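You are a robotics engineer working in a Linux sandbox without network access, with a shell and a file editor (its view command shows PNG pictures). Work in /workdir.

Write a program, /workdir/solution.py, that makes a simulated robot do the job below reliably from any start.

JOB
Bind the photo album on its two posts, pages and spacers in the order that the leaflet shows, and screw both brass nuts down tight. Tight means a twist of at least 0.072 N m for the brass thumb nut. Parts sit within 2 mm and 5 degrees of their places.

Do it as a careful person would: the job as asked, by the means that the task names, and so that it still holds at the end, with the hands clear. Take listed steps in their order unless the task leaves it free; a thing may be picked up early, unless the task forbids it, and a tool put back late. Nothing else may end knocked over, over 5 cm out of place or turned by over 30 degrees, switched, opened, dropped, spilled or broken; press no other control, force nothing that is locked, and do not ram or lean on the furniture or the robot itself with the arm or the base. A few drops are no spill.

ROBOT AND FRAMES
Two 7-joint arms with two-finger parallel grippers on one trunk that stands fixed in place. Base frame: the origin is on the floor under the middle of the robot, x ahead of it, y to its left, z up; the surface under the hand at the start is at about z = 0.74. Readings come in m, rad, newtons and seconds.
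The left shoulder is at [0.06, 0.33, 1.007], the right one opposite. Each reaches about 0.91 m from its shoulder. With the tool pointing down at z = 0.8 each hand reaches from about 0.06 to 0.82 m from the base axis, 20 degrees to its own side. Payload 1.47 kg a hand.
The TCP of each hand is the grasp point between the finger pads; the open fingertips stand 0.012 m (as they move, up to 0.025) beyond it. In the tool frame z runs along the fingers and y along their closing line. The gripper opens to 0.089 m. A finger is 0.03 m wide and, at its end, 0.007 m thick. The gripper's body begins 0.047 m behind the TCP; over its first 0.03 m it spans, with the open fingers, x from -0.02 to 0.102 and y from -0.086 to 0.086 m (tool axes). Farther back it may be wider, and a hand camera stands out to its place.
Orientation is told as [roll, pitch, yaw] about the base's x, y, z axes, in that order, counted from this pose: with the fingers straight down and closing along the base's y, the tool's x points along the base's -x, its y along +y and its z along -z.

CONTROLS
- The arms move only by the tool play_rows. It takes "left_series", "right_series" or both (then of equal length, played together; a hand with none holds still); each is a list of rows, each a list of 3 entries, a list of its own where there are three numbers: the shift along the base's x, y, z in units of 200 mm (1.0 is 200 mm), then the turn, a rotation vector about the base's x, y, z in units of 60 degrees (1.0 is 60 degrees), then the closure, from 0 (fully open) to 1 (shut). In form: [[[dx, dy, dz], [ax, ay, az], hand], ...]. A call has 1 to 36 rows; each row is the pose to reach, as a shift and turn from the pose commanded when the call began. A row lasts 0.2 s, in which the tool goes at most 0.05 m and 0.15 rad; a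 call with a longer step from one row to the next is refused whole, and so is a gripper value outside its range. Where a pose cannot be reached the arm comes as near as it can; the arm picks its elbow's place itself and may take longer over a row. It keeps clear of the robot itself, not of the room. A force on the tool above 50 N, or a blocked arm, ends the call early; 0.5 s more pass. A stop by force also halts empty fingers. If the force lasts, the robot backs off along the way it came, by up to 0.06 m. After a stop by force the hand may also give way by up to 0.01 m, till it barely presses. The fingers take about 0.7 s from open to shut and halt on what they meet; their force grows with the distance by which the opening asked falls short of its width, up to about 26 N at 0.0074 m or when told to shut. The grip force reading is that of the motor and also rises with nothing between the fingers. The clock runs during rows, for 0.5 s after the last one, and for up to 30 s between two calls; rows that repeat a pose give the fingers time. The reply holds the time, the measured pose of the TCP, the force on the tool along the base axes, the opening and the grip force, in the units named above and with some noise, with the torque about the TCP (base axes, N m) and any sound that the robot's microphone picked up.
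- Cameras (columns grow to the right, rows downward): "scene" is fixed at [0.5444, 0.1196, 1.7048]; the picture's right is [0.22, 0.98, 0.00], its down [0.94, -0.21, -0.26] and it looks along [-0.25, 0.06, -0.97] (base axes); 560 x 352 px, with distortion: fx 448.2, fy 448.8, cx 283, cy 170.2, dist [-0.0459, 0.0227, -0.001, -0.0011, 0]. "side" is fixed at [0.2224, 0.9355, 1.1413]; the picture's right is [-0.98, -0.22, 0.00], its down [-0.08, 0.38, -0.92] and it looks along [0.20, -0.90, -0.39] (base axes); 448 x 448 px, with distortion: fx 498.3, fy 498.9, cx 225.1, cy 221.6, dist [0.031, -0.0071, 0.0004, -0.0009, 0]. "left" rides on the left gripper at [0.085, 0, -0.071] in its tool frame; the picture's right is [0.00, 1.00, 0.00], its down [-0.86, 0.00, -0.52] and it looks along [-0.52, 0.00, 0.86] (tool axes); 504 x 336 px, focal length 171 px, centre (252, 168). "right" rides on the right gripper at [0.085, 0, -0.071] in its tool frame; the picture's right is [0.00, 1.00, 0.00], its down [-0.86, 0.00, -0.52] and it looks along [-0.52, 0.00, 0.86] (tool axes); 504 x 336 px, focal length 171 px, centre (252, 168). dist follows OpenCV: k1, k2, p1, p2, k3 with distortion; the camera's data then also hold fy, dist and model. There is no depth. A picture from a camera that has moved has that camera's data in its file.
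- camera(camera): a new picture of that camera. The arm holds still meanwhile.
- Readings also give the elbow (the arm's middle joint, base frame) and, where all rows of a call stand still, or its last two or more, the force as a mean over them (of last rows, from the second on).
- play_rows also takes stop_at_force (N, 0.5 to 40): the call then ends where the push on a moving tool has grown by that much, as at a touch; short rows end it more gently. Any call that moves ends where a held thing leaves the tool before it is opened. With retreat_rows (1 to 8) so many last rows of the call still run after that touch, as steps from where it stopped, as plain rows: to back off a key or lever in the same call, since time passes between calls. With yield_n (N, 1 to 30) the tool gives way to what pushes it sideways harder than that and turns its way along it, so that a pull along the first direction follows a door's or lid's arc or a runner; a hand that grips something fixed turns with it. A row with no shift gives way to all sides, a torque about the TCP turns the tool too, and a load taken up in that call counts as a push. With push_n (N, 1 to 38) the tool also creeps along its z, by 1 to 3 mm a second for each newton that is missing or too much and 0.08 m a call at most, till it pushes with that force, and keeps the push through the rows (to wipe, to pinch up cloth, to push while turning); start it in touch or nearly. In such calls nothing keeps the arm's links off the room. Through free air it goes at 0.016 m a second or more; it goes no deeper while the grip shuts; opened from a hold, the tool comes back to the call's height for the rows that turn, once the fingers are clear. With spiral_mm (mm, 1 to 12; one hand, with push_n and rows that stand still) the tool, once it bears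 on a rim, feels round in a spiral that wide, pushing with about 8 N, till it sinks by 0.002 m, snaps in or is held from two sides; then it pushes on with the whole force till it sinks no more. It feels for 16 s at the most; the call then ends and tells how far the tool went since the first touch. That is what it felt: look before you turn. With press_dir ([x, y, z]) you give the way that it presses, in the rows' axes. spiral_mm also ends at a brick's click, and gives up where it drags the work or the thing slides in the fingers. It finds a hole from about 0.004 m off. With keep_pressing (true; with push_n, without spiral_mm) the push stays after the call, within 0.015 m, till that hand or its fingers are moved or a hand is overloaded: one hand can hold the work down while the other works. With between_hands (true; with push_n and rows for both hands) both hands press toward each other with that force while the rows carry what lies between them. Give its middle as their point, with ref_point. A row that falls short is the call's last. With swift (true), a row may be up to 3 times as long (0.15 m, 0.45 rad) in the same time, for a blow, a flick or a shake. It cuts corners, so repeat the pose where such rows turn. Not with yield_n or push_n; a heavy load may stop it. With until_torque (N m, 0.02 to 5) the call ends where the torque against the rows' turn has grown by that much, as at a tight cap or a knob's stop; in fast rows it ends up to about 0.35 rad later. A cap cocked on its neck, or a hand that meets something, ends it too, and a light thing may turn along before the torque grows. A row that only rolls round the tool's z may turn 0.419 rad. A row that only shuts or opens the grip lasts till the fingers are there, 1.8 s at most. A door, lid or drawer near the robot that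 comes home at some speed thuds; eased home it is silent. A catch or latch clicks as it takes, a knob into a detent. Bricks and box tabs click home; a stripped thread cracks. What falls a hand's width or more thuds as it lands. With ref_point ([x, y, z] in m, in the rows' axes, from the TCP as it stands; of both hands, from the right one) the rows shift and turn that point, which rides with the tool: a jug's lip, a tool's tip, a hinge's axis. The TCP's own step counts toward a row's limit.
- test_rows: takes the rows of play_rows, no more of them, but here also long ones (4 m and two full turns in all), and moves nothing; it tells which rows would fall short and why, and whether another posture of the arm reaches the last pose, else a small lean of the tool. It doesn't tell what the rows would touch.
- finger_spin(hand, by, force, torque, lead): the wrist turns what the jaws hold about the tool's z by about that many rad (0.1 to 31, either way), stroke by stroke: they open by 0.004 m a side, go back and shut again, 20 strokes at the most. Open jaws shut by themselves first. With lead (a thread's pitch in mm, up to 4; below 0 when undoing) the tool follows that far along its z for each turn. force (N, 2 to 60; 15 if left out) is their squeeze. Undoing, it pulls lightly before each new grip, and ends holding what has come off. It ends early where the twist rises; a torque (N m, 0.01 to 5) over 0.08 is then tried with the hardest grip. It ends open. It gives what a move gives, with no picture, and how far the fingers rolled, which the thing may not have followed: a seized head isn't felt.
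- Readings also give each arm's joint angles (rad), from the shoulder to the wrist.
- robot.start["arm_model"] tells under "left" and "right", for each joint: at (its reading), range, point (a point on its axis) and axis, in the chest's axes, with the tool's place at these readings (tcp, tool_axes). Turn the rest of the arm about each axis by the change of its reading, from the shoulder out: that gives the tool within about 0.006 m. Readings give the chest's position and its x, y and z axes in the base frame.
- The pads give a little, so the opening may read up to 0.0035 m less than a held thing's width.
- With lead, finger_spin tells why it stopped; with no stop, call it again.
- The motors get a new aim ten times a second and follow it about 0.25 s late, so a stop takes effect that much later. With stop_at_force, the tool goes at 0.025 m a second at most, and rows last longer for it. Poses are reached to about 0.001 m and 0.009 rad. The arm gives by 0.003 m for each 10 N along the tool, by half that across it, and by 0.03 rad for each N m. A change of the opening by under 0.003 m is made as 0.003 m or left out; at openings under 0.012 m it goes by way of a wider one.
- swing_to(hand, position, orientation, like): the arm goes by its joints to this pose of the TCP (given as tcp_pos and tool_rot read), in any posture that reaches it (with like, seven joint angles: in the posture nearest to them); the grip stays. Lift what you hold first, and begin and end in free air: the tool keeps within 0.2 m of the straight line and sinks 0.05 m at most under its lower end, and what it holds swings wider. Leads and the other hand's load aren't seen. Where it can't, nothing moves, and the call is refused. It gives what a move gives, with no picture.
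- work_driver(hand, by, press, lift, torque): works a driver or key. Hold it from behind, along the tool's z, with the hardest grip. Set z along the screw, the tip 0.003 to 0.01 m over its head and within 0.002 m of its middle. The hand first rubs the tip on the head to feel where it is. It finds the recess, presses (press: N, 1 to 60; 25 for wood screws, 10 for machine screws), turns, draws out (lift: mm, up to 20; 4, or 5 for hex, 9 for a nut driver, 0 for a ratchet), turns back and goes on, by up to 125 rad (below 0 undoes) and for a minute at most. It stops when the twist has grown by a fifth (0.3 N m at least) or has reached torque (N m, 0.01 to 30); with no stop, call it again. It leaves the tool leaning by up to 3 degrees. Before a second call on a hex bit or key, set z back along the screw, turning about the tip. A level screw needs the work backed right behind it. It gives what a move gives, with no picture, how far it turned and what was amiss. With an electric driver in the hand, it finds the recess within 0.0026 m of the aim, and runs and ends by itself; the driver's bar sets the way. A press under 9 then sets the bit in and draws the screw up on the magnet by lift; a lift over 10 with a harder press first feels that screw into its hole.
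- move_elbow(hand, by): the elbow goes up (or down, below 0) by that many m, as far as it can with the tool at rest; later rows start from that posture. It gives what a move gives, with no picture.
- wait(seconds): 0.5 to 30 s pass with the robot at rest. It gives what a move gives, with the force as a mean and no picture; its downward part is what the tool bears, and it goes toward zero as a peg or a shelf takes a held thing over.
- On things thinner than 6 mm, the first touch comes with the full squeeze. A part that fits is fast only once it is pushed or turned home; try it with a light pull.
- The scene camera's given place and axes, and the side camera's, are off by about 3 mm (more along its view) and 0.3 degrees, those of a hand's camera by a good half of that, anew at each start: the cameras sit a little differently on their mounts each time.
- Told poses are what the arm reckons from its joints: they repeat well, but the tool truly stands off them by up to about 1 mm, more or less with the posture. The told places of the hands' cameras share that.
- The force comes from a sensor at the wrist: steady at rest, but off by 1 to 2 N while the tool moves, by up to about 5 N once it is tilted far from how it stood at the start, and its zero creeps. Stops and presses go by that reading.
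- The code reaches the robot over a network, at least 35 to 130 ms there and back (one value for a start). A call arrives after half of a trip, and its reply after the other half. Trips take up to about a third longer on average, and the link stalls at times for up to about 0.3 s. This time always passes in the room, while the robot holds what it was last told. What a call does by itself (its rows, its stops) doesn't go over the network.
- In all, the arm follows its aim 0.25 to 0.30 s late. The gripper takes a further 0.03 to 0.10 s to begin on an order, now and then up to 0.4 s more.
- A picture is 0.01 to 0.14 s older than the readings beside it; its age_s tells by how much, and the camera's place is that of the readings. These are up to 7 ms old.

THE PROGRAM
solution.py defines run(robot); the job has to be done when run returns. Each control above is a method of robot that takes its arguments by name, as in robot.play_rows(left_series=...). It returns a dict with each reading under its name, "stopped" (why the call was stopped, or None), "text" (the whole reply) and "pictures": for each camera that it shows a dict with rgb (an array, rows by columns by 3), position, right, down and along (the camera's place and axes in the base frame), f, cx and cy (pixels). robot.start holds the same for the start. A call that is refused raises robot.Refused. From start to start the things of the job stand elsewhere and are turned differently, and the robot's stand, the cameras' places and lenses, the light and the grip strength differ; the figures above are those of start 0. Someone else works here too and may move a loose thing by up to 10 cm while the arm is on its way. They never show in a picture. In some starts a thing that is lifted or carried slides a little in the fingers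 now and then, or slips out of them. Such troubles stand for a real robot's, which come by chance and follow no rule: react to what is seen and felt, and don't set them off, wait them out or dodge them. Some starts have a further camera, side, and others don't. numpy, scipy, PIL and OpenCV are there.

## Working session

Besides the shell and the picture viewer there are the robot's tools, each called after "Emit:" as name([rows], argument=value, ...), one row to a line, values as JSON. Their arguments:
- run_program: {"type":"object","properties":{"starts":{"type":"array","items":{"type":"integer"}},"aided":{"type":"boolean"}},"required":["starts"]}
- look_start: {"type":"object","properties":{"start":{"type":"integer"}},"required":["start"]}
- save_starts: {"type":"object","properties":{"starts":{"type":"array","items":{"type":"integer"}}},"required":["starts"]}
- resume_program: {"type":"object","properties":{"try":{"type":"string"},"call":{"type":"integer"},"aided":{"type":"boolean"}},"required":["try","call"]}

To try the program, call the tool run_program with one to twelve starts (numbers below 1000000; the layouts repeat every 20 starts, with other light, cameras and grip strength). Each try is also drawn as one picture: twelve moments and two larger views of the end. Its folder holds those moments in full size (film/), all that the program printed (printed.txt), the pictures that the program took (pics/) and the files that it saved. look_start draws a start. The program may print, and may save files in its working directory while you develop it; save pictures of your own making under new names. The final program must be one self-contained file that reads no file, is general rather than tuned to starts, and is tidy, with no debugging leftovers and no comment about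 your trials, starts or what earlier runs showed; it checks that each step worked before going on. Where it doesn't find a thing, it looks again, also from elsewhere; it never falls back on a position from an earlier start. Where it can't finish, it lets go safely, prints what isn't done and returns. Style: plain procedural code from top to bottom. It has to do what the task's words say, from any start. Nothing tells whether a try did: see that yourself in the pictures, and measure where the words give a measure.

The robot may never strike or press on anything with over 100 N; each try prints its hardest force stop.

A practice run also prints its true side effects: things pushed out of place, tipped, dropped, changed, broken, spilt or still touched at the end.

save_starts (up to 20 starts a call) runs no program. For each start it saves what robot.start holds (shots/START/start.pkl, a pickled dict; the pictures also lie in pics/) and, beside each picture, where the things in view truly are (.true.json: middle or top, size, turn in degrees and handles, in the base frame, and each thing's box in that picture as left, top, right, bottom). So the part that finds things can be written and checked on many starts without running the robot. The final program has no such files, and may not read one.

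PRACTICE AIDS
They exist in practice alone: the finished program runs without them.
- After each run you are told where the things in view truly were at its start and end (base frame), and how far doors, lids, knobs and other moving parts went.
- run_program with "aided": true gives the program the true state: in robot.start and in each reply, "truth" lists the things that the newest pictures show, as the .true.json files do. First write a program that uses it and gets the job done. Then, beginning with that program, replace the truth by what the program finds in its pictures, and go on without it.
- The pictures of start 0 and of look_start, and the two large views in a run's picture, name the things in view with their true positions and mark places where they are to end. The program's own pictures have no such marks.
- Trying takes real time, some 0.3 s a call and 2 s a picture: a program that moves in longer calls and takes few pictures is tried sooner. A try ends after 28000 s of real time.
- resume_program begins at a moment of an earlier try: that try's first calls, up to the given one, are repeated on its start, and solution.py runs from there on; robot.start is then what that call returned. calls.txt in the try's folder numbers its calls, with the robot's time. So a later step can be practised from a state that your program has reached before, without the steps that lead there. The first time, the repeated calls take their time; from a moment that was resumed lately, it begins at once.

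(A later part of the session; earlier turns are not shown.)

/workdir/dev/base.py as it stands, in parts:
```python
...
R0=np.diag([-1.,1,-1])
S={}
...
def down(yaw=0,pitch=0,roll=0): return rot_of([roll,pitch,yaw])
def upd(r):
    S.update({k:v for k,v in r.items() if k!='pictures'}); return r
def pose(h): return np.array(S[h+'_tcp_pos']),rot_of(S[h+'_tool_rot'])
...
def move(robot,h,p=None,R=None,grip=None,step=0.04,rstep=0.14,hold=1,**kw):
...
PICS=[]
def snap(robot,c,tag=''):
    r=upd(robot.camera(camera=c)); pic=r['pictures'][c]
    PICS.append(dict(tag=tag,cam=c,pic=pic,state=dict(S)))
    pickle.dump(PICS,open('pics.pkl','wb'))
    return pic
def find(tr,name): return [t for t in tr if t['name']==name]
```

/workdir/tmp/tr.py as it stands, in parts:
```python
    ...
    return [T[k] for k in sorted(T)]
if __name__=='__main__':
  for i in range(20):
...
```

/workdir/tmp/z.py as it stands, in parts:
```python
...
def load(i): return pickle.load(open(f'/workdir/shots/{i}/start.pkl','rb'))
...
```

View /workdir/runs/003_start4/film.png

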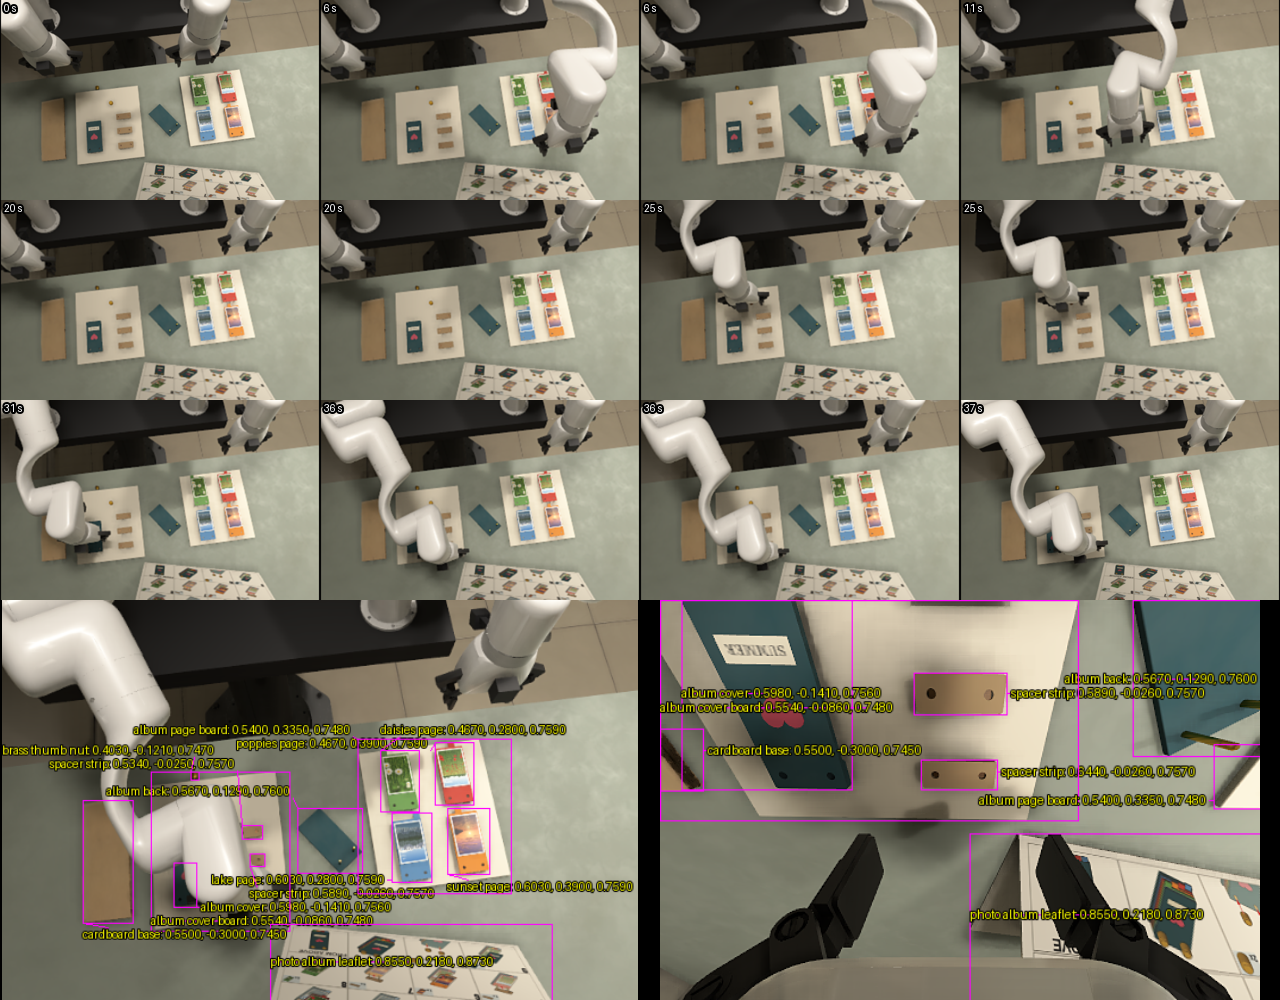

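```bash
cd /workdir; sed -n 2,26p runs/003_start4/printed.txt | cut -c1-400; cat > dev/sheet.py <<'E'
import sys,pickle,cv2,numpy as np
def sheet(ims,cols,out,scale=1.0):
    ims=[cv2.resize(i,None,fx=scale,fy=scale,interpolation=cv2.INTER_CUBIC if scale>1 else cv2.INTER_AREA) for i in ims]
    H=max(i.shape[0] for i in ims);W=max(i.shape[1] for i in ims)
    ims=[np.pad(i,((0,H-i.shape[0]),(0,W-i.shape[1]),(0,0))) for i in ims]
    while len(ims)%cols: ims.append(ims[0]*0)
    cv2.imwrite(out,np.vstack([np.hstack(ims[k:k+cols]) for k in range(0,len(ims),cols)])[...,::-1])
if __name__=='__main__':
    P=pickle.load(open(sys.argv[1]+'/pics.pkl','rb'))
    idx=eval(sys.argv[2]); 
    ims=[]
    for i in idx:
        im=P[i]['pic']['rgb'].copy(); cv2.putText(im,f"{i} {P[i]['tag']}",(3,330),0,0.4,(255,255,0),1); ims.append(im)
    sheet(ims,int(sys.argv[3]),'/workdir/tmp/a.png',float(sys.argv[4]))
E
python3 dev/sheet.py runs/003_start4 "[1,2,3,4]" 2 1.8
```

```text
clock: 2.2
left_tcp_pos: [0.4646, 0.2266, 1.0469]
left_tool_rot: [0.0, 0.0, 0.001]
left_ft_force: [0.3, -0.5, -0.2]
left_wrist_torque: [0.08, 0.05, 0.0]
left_width: 0.0889
left_grasp_force: 0.2
left_joint angles: [1.241, -0.339, -0.852, 2.025, -0.26, 1.353, -2.665]
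left_elbow: [0.076, 0.404, 1.295]
right_tcp_pos: [0.4096, -0.259, 0.9719]
right_tool_rot: [-0.004, 0.002, 0.004]
right_ft_force: [-0.1, 0.3, 0.0]
right_wrist_torque: [-0.04, -0.02, -0.01]
right_width: 0.0889
right_grasp_force: 0.0
right_joint angles: [1.183, -0.602, -0.836, 2.381, -0.464, 1.232, -2.534]
right_elbow: [0.044, -0.4721, 1.2681]
right joints allow a turn about the tool's z of: [6.109, -1.047]
the right forearm leant on something, up to 25 N
chest position: [0.0002, 0.0002, 1.007]
chest axes: [[1.0, 0.0, 0.0], [0.0, 1.0, -0.0001], [0.0, 0.0001, 1.0]]
stops so far: 1
stopped in row 5 (right hand): the arm was blocked (forearm on something outside); the commanded pose is now the measured one dict_keys(['stopped', 'text', 'clock', 'left_tcp_pos', 'left_tool_rot', 'left_ft_force', 'left_wrist_torque', 'left_width', 'left_grasp_force', 'left_joint angles', 'left_elbow', 'right_tcp_pos', 'right_tool_rot', 'right_ft_force', 'right_wrist_torque', 'right_width', 'righ
clock: 4.3
left_tcp_pos: [0.6552, 0.2183, 0.9808]
```

View /workdir/tmp/a.png

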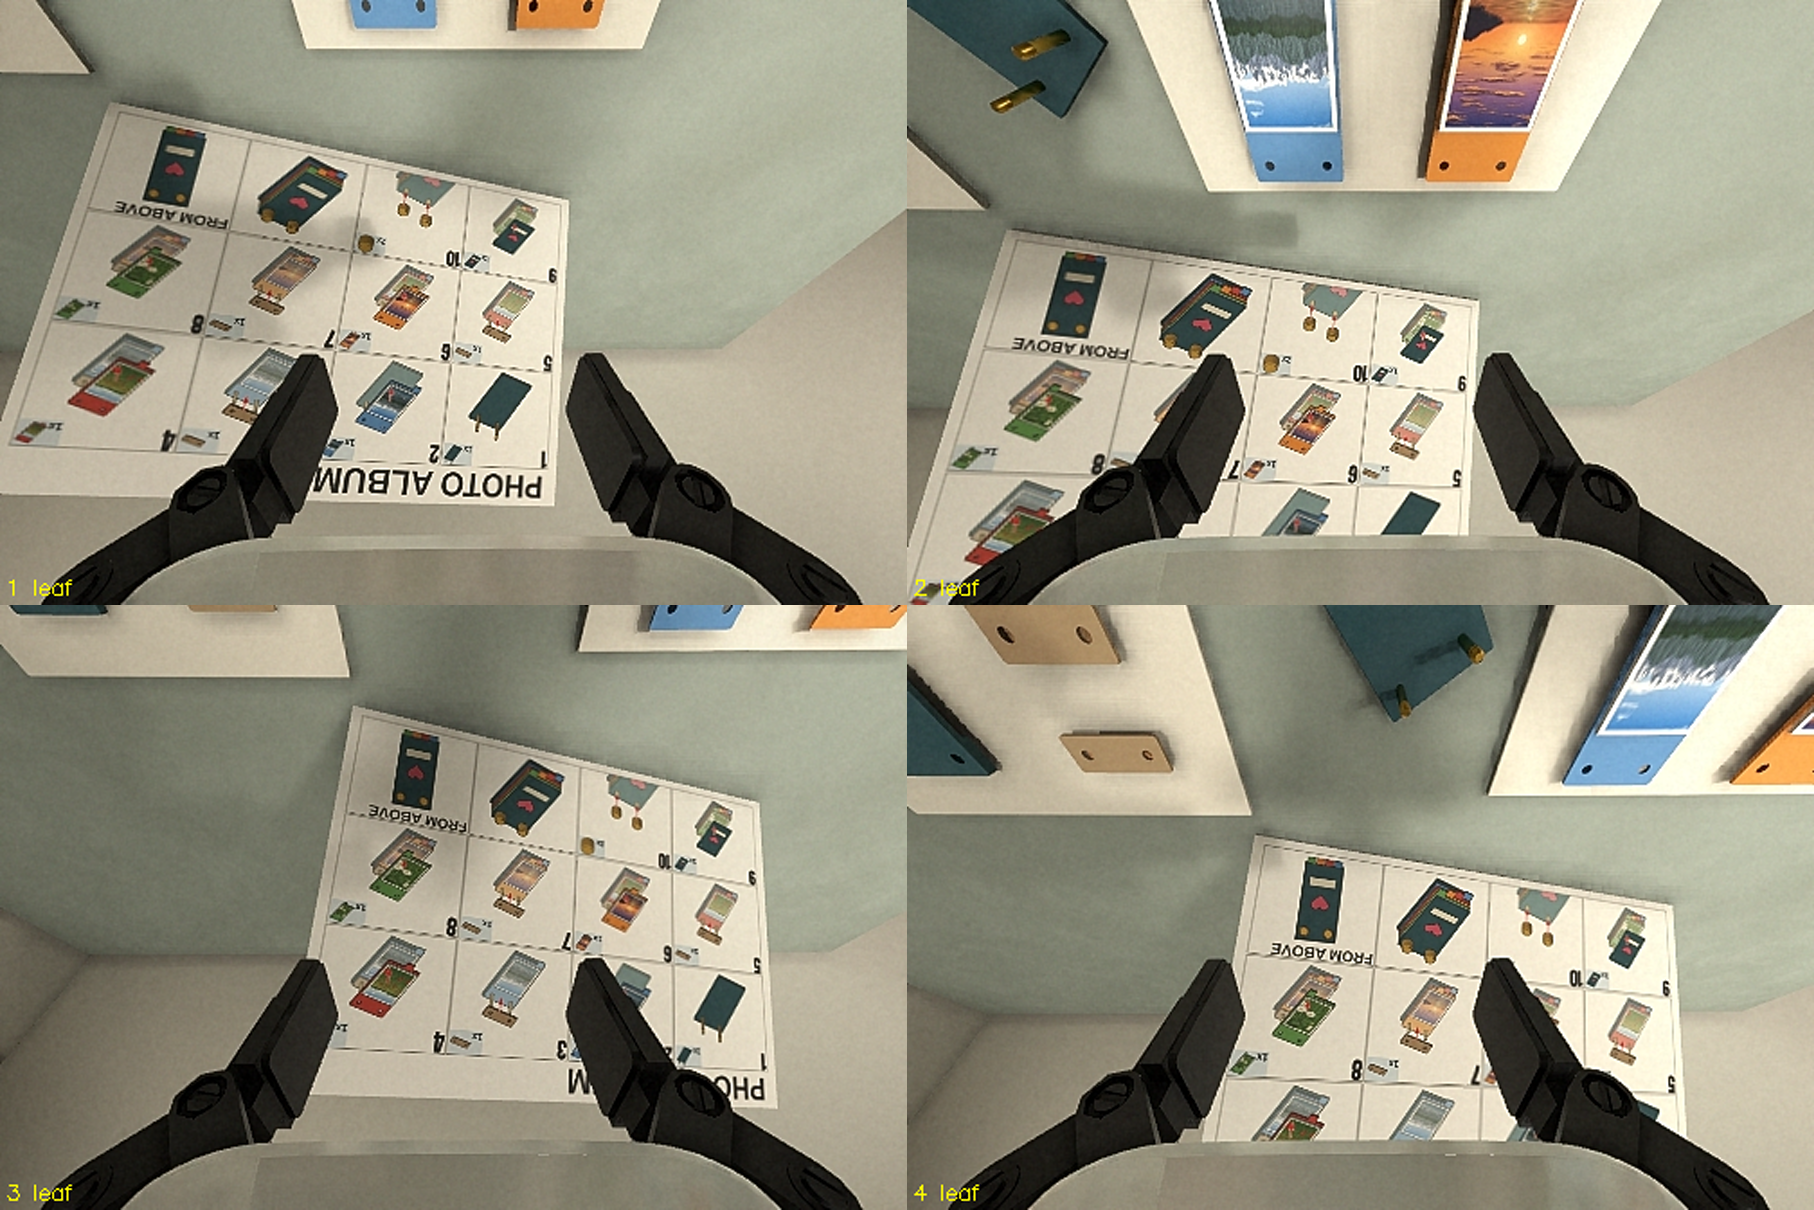

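```bash
cd /workdir; python3 dev/sheet.py runs/003_start4 "[5,6,8,9,10,11]" 2 1.8
```

```text
(no output)
```

View /workdir/tmp/a.png

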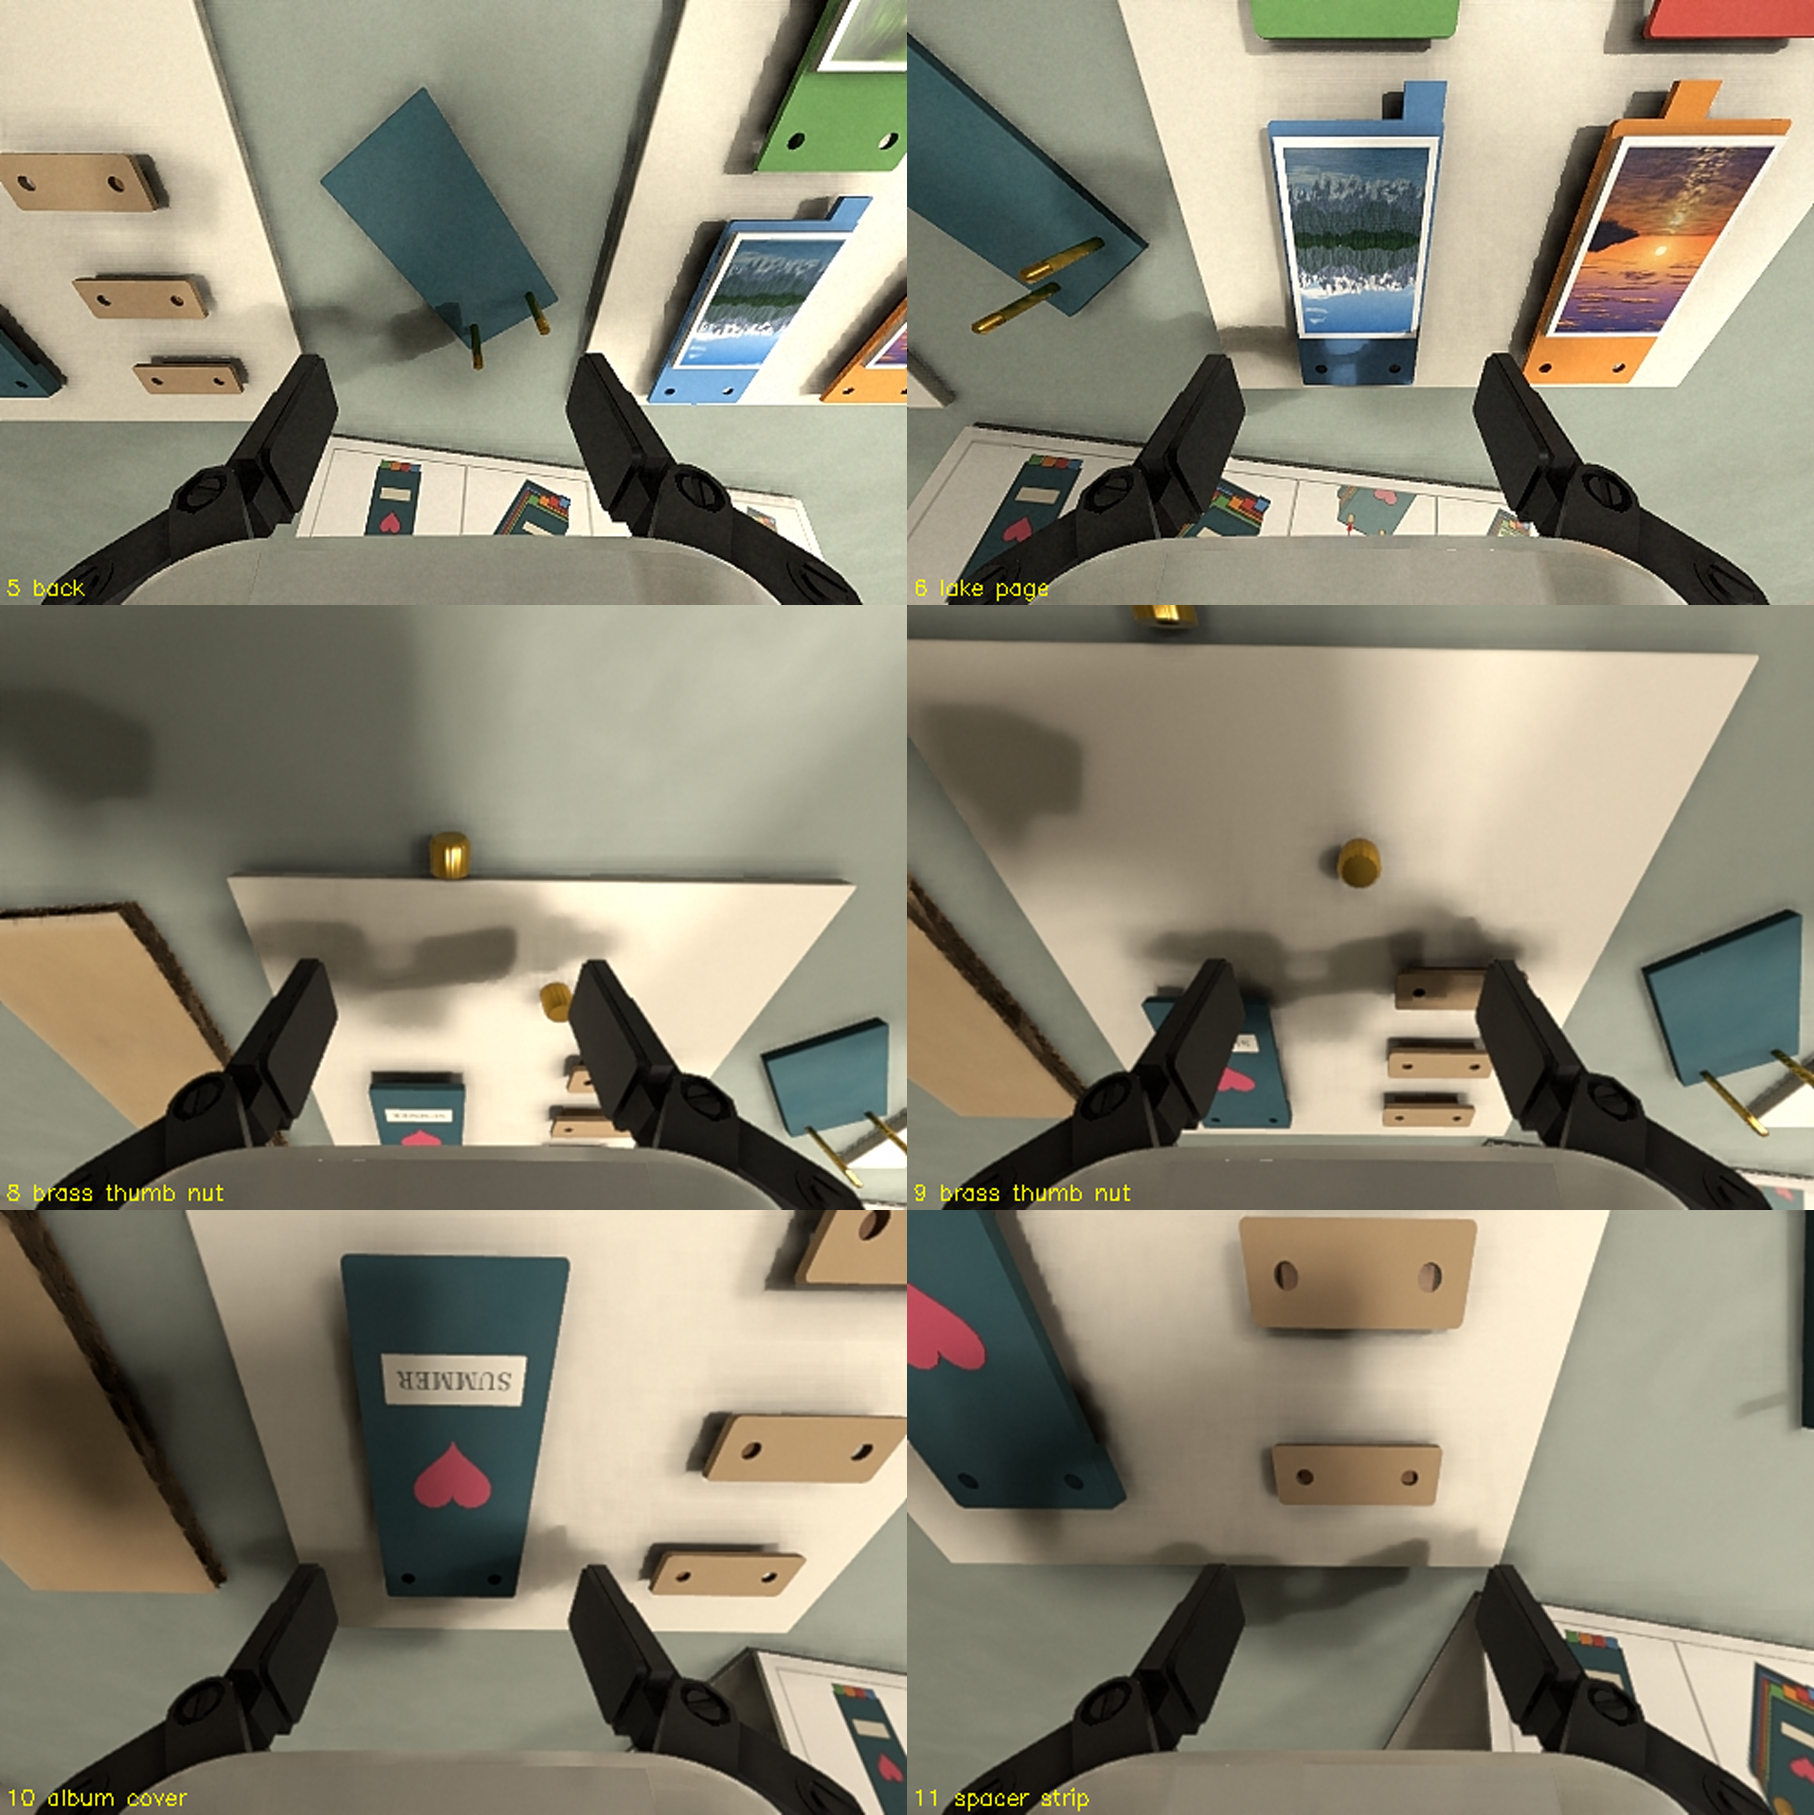

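```bash
cd /workdir; cat > dev/geo.py <<'E'
import numpy as np, cv2, pickle, json
def load(i): return pickle.load(open(f'/workdir/shots/{i}/start.pkl','rb'))
def project(pic,P):
    d=np.asarray(P,float)-pic['position']
    z=d@pic['along']; z=np.where(z>1e-3,z,np.nan); x=d@pic['right']/z; y=d@pic['down']/z
    if 'dist' in pic:
        k1,k2,p1,p2,k3=pic['dist']; r=x*x+y*y; g=1+k1*r+k2*r*r+k3*r**3
        x,y=x*g+2*p1*x*y+p2*(r+2*x*x),y*g+p1*(r+2*y*y)+2*p2*x*y
    return np.stack([pic['f']*x+pic['cx'],pic.get('fy',pic['f'])*y+pic['cy']],-1)
def ortho(pic,x0,x1,y0,y1,z,res):
    xs=np.arange(x1,x0,-res); ys=np.arange(y1,y0,-res)
    X,Y=np.meshgrid(xs,ys,indexing='ij')
    uv=np.nan_to_num(project(pic,np.stack([X,Y,X*0+z],-1)),nan=-10).astype(np.float32)
    return cv2.remap(pic['rgb'],uv[...,0],uv[...,1],cv2.INTER_CUBIC)
E
cat > tmp/w.py <<'E'
import sys; sys.path.insert(0,'dev')
from geo import *; from sheet import sheet
ims=[]
for i in (10,11,14,16,12,4):
    s=load(i); pic=s['pictures']['scene']
    im=ortho(pic,-0.1,1.3,-0.9,1.0,0.74,0.003)
    for y in (-0.7,-0.6,-0.5,-0.4,0): cv2.line(im,(int((1.0-y)/0.003),0),(int((1.0-y)/0.003),999),(255,0,0) if y!=-0.5 else (255,255,0),1)
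    for x in (0.2,0.3,1.0): cv2.line(im,(0,int((1.3-x)/0.003)),(999,int((1.3-x)/0.003)),(255,0,0),1)
    cv2.putText(im,str(i),(5,25),0,1,(255,255,0),2); ims.append(im)
sheet(ims,2,'tmp/a.png')
for i in range(20):
    s=load(i); print(i,s['right_elbow'],s['right_joint angles'],s['left_elbow'],s['left_joint angles'])
E
python3 tmp/w.py
```

```text
0 [0.0729, -0.335, 1.304] [0.744, -0.15, -0.239, 2.014, -0.037, 1.272, -2.623] [-0.018, 0.4009, 1.2849] [0.597, -0.531, -0.29, 2.217, -0.147, 1.438, -2.775]
1 [0.1299, -0.212, 1.2709] [-1.712, -0.466, 1.473, 1.908, 0.482, 1.312, 2.758] [0.0882, 0.312, 1.303] [0.471, -0.066, 0.054, 2.063, 0.003, 1.143, -2.618]
2 [0.21, -0.373, 1.2609] [-0.543, 0.421, 0.881, 1.597, -0.335, 1.283, -2.751] [0.05, 0.355, 1.303] [0.693, -0.251, -0.244, 2.079, -0.063, 1.307, -2.669]
3 [0.0519, -0.3928, 1.2981] [1.012, -0.347, -0.538, 2.11, -0.18, 1.339, -2.597] [0.1859, 0.5161, 1.2019] [1.934, -0.864, -1.457, 1.742, -0.859, 1.545, -2.576]
4 [0.0901, -0.4181, 1.29] [1.445, -0.4, -0.874, 2.105, -0.316, 1.314, -2.449] [0.076, 0.405, 1.295] [1.241, -0.34, -0.852, 2.026, -0.26, 1.353, -2.665]
5 [0.1908, -0.3559, 1.2728] [-0.499, 0.332, 0.855, 1.693, -0.262, 1.237, -2.728] [0.2039, 0.5061, 1.1981] [2.026, -0.883, -1.436, 1.655, -0.874, 1.62, -2.534]
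6 [0.083, -0.3161, 1.3031] [0.531, -0.086, -0.002, 1.957, 0.0, 1.269, -2.613] [0.0209, 0.454, 1.275] [1.044, -0.59, -0.578, 2.133, -0.309, 1.524, -2.578]
7 [0.079, -0.455, 1.2761] [1.401, -0.534, -0.864, 2.217, -0.412, 1.314, -2.419] [0.0491, 0.3559, 1.3031] [0.693, -0.257, -0.246, 2.079, -0.065, 1.312, -2.67]
8 [0.139, -0.412, 1.282] [-1.285, 0.361, 1.623, 1.963, -0.384, 1.222, -2.663] [0.052, 0.413, 1.2928] [1.114, -0.412, -0.604, 2.023, -0.232, 1.468, -2.566]
9 [0.1129, -0.5089, 1.2389] [1.609, -0.749, -1.065, 2.117, -0.644, 1.475, -2.381] [0.0581, 0.328, 1.3049] [0.637, -0.178, 0.054, 1.929, 0.01, 1.388, -2.454]
10 [0.2011, -0.4599, 1.235] [-1.025, 0.667, 1.499, 1.721, -0.675, 1.408, -2.557] [0.046, 0.3971, 1.297] [1.065, -0.386, -0.386, 2.089, -0.145, 1.414, -2.416]
11 [0.0871, -0.314, 1.303] [0.532, -0.07, 0.003, 1.977, 0.0, 1.234, -2.606] [0.0349, 0.4329, 1.2849] [1.059, -0.499, -0.578, 2.084, -0.267, 1.491, -2.581]
12 [0.1651, -0.302, 1.2841] [0.028, 0.208, 0.494, 1.649, -0.101, 1.309, -2.602] [0.069, 0.5199, 1.2357] [1.422, -0.812, -0.792, 2.18, -0.545, 1.593, -2.342]
13 [0.0612, -0.486, 1.2612] [1.347, -0.668, -0.747, 2.091, -0.438, 1.573, -2.424] [0.054, 0.336, 1.3052] [0.698, -0.204, -0.017, 1.932, -0.003, 1.414, -2.459]
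14 [0.047, -0.5011, 1.2511] [1.288, -0.735, -0.737, 2.199, -0.468, 1.538, -2.428] [0.104, 0.301, 1.3001] [0.501, 0.002, 0.08, 1.951, 0.0, 1.19, -2.56]
15 [0.2131, -0.4648, 1.2241] [-0.981, 0.712, 1.429, 1.672, -0.716, 1.401, -2.592] [0.0371, 0.3659, 1.302] [0.682, -0.307, -0.262, 2.121, -0.08, 1.319, -2.688]
16 [0.0813, -0.449, 1.2788] [1.419, -0.52, -0.815, 2.046, -0.374, 1.477, -2.431] [0.0399, 0.3631, 1.3021] [0.686, -0.293, -0.258, 2.096, -0.075, 1.33, -2.683]
17 [0.0261, -0.2179, 1.281] [-0.977, -0.52, 0.723, 2.239, 0.346, 1.323, 2.73] [0.0521, 0.3379, 1.304] [0.695, -0.213, -0.019, 1.943, -0.007, 1.412, -2.463]
18 [0.0472, -0.3549, 1.3029] [0.806, -0.265, -0.141, 2.033, -0.038, 1.372, -2.464] [0.0858, 0.5191, 1.236] [1.506, -0.808, -0.806, 2.091, -0.55, 1.663, -2.314]
19 [0.067, -0.4771, 1.2661] [1.361, -0.627, -0.796, 2.166, -0.436, 1.457, -2.417] [0.0791, 0.4079, 1.294] [1.29, -0.356, -0.857, 2.086, -0.278, 1.306, -2.602]
```

View /workdir/tmp/a.png

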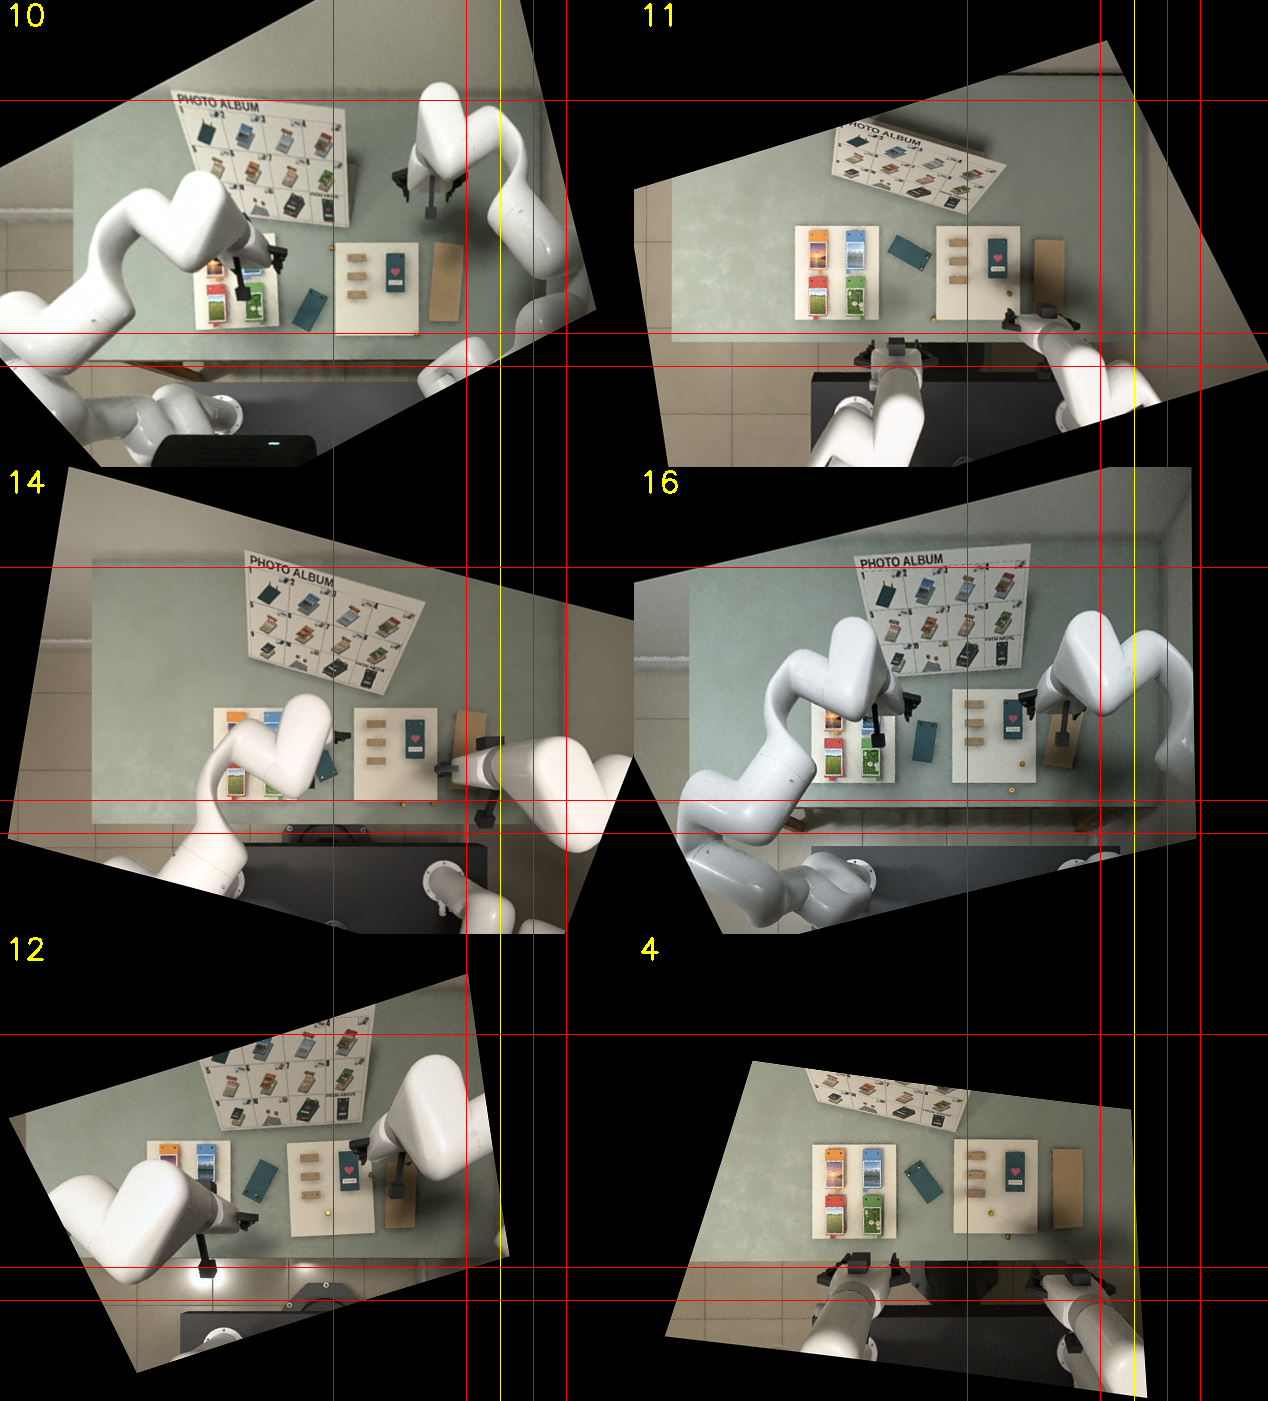

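```bash
cd /workdir; cat > dev/kin.py <<'E'
def forward(model, q):
    """Tool place, tool axes, and the point and axis of every joint, in the base frame."""
    R, t = np.eye(3), np.array(S["chest position"], float)
    points, axes = [], []
    for p, a, angle in zip(np.array(model["point"]), np.array(model["axis"]), np.asarray(q) - model["at"]):
        a = a / np.linalg.norm(a)
        points.append(R @ p + t)
        axes.append(R @ a)
        turn = cv2.Rodrigues(a * angle)[0]
        R, t = R @ turn, t + R @ (p - turn @ p)
    return R @ model["tcp"] + t, R @ np.array(model["tool_axes"]).T, np.array(points), np.array(axes)


def inverse(model, p, R, q, free=(0, 1, 3, 4, 5, 6)):
    q = np.array(q, float); free=list(free)
    for _ in range(40):
        tcp, axes_now, points, axes = forward(model, q)
        err = np.r_[p - tcp, 0.3 * cv2.Rodrigues(R @ axes_now.T)[0].ravel()]
        if np.linalg.norm(err) < 2e-4:
            return q
        J = np.vstack([np.cross(axes, tcp - points).T, 0.3 * axes.T])[:, free]
        step = J.T @ np.linalg.solve(J @ J.T + 1e-4 * np.eye(6), err)
        q[free] += step * min(1, 0.4 / np.abs(step).max())
    return None
E
cat > tmp/k.py <<'E'
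import sys; sys.path.insert(0,'dev')
exec(open('dev/base.py').read()); exec(open('dev/kin.py').read())
from geo import load
np.set_printoptions(precision=3,suppress=True,linewidth=200)
P=pickle.load(open('runs/003_start4/pics.pkl','rb'))
for p in P[::3]:
    S.update(p['state'])
    for h in ('left','right'):
        m=S['arm_model'][h]; t,R,pts,ax=forward(m,S[h+'_joint angles'])
        print(h,(t-pose(h)[0])*1000,Rot.from_matrix(R@pose(h)[1].T).as_rotvec(),pts[3]-S[h+'_elbow'])
for h,p in (('left',[0.45,0.12,0.77]),('left',[0.32,0.44,0.77]),('right',[0.45,0.12,0.77]),('right',[0.57,0.22,0.77]),('right',[0.62,0.24,0.77]),('right',[0.29,-0.3,0.76]),('right',[0.29,-0.13,0.76]),('right',[0.3,-0.2,0.95])):
    m=S['arm_model'][h]
    for j3 in (-0.6,0,0.6):
        q=inverse(m,np.array(p),down(np.pi),[0.3,0.3,j3,1.8,0,1.1,0])
        print(h,p,j3,q,None if q is None else forward(m,q)[2][3])
E
python3 tmp/k.py
```

```text
left [ 0.297 -0.193 -0.071] [-0.     0.001 -0.001] [ 0.  0. -0.]
right [ 0.225 -0.378 -0.059] [ 0.001  0.001 -0.001] [0. 0. 0.]
left [ 0.225 -0.225 -0.676] [-0.001  0.001 -0.001] [ 0.001 -0.     0.   ]
right [0.416 0.183 0.223] [ 0.001 -0.     0.001] [0.001 0.    0.   ]
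left [ 0.256  0.507 -0.195] [0.001 0.    0.   ] [-0.  0. -0.]
right [ 0.051  0.258 -0.173] [0.001 0.002 0.   ] [0.001 0.001 0.   ]
left [0.175 0.08  0.307] [ 0.001  0.001 -0.001] [-0. -0.  0.]
right [-0.384  0.415  0.141] [ 0.001  0.    -0.   ] [ 0.001 -0.    -0.   ]
left [0.45, 0.12, 0.77] -0.6 [ 1.116  0.333 -0.6    2.337  0.358  0.555  0.235] [0.147 0.22  1.27 ]
left [0.45, 0.12, 0.77] 0 [ 0.495  0.271  0.     2.349 -0.     0.521  0.495] [0.174 0.269 1.275]
left [0.45, 0.12, 0.77] 0.6 [-0.127  0.333  0.6    2.338 -0.358  0.555  0.755] [0.2   0.318 1.27 ]
left [0.32, 0.44, 0.77] -0.6 [ 0.128 -0.187 -0.6    2.909 -0.273  0.401 -0.211] [0.052 0.361 1.303]
left [0.32, 0.44, 0.77] 0 [-0.4   -0.161  0.     2.915  0.     0.388 -0.4  ] [0.065 0.332 1.305]
left [0.32, 0.44, 0.77] 0.6 [-0.928 -0.187  0.6    2.909  0.272  0.401 -0.588] [0.077 0.303 1.303]
right [0.45, 0.12, 0.77] -0.6 [ 1.35   0.775 -0.6    1.665  0.542  0.873  0.527] [ 0.141 -0.106  1.186]
right [0.45, 0.12, 0.77] 0 [0.857 0.667 0.    1.69  0.    0.784 0.857] [ 0.206 -0.162  1.205]
right [0.45, 0.12, 0.77] 0.6 [ 0.363  0.775  0.6    1.666 -0.542  0.873  1.187] [ 0.27  -0.218  1.186]
right [0.57, 0.22, 0.77] -0.6 None None
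right [0.57, 0.22, 0.77] 0 None None
right [0.57, 0.22, 0.77] 0.6 None None
right [0.62, 0.24, 0.77] -0.6 None None
right [0.62, 0.24, 0.77] 0 None None
right [0.62, 0.24, 0.77] 0.6 None None
right [0.29, -0.3, 0.76] -0.6 [ 0.558 -0.32  -0.6    3.066 -0.493  0.384  0.445] [ 0.033 -0.382  1.299]
right [0.29, -0.3, 0.76] 0 [ 0.129 -0.289  0.     3.085 -0.     0.346  0.129] [ 0.027 -0.334  1.303]
right [0.29, -0.3, 0.76] 0.6 [-0.3   -0.32   0.6    3.066  0.494  0.384 -0.186] [ 0.02  -0.287  1.299]
right [0.29, -0.13, 0.76] -0.6 [ 1.293 -0.057 -0.6    2.839 -0.093  0.351  0.781] [ 0.096 -0.312  1.302]
right [0.29, -0.13, 0.76] 0 [ 0.716 -0.047  0.     2.84   0.     0.349  0.716] [ 0.089 -0.305  1.302]
right [0.29, -0.13, 0.76] 0.6 [ 0.139 -0.057  0.6    2.839  0.093  0.351  0.65 ] [ 0.083 -0.297  1.302]
right [0.3, -0.2, 0.95] -0.6 [ 1.21  -0.852 -0.6    2.662 -0.461  1.268  0.933] [ 0.02  -0.52   1.233]
right [0.3, -0.2, 0.95] 0 [ 0.496 -0.696  0.     2.686 -0.     1.151  0.496] [-0.07  -0.4    1.265]
right [0.3, -0.2, 0.95] 0.6 [-0.217 -0.851  0.6    2.662  0.461  1.268  0.06 ] [-0.121 -0.26   1.233]
```

```bash
cd /workdir; cat >> dev/base.py <<'E'
def plan(h,p,R,j3=0.0):
    m=S['arm_model'][h]
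    az=np.arctan2((0.33-p[1]) if h=='left' else (p[1]+0.33),p[0]-0.06)
    yaw=np.arctan2(-R[1,0],-R[0,0])
    j7=(az-np.pi+(yaw if h=='left' else -yaw)+np.pi)%(2*np.pi)-np.pi
    return inverse(m,np.array(p,float),R,[az,0.3,j3,1.8,0,1.0,j7])
def swing(robot,h,p,R,j3=0.0):
    q=plan(h,p,R,j3)
    return upd(robot.swing_to(hand=h,position=list(map(float,p)),orientation=Rot.from_matrix(R@R0).as_euler('xyz').tolist(),like=q.tolist()))
def brief(h,tag=''):
    print(f"{S['clock']:.1f} {tag} {h} p{S[h+'_tcp_pos']} r{S[h+'_tool_rot']} F{S[h+'_ft_force']} T{S[h+'_wrist_torque']} w{S[h+'_width']} g{S[h+'_grasp_force']} q{S[h+'_joint angles']} stop:{S['stopped']}")
    for l in S['text'].split('\n'):
        if not l.startswith(('left_','right_','chest','clock','stops so','left joints','right joints')): print('    >',l)
E
cat dev/base.py dev/kin.py > solution.py; cat >> solution.py <<'E'
def run(robot):
    upd(robot.start); tr=robot.start['truth']
    PICS.append(dict(tag='truth',truth=tr,cam='scene',pic=robot.start['pictures']['scene'],state=dict(S)))
    pi=np.pi
    swing(robot,'right',[0.47,-0.14,1.0],down(pi)); brief('right','survey')
    swing(robot,'left',[0.47,0.32,1.0],down(pi)); brief('left','survey')
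    snap(robot,'right','survey'); snap(robot,'left','survey'); snap(robot,'scene','survey')
    for h in ('left','right'):
        for g in (0.25,0.37,0.83,1.0,0):
            move(robot,h,grip=g,hold=4); brief(h,f'g{g}'); snap(robot,h,f'fing{g}')
    bt=find(tr,'album back')[0]; b=np.array(bt['centre']); a=np.radians(bt['yaw']+90); u=np.array([np.cos(a),np.sin(a),0])
    for n in ('lake page','sunset page','poppies page','daisies page'):
        p=np.array(find(tr,n)[0]['centre'])
        move(robot,'left',[p[0]+0.0,p[1],0.81],down(pi)); brief('left',n); snap(robot,'left',n)
    move(robot,'left',[b[0],b[1],0.87]); 
    c=b+0.045*u
    for yaw in (pi/2,pi,1.4*pi):
        for d,z in ((0.0,0.82),(0.06,0.82)):
            v=np.array([np.cos(yaw),np.sin(yaw),0])
            move(robot,'left',[*(c+d*v)[:2],z],down(yaw)); brief('left','back'); snap(robot,'left','back')
    move(robot,'left',[0.45,0.42,0.92],down(pi)); brief('left')
    for t in find(tr,'brass thumb nut')+find(tr,'album cover')+find(tr,'spacer strip')[:1]:
        p=np.array(t['centre'])
        move(robot,'right',[p[0]-0.01,p[1],0.81],down(pi)); brief('right',t['name']); snap(robot,'right',t['name'])
        if 'nut' in t['name']:
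            move(robot,'right',[p[0]-0.06,p[1],0.795],down(pi)); brief('right',t['name']); snap(robot,'right',t['name'])
            move(robot,'right',[p[0]-0.06,p[1],0.82],down(pi))
    move(robot,'right',[0.45,-0.15,0.9],down(pi))
    if abs(b[0]-0.567)<0.002:
      pb=find(tr,'album page board')[0]['centre']
      move(robot,'left',[pb[0],pb[1]+0.22,0.80],down(pi))
      for g in (0,0.25,0.37,0.83,1.0):
        move(robot,'left',[pb[0],pb[1]+0.22,0.772],grip=g,hold=4)
        move(robot,'left',[pb[0],pb[1]+0.22,0.745],step=0.001,stop_at_force=3); brief('left',f'touch{g}')
        move(robot,'left',[pb[0],pb[1]+0.22,0.772])
E
```

```text
(no output)
```

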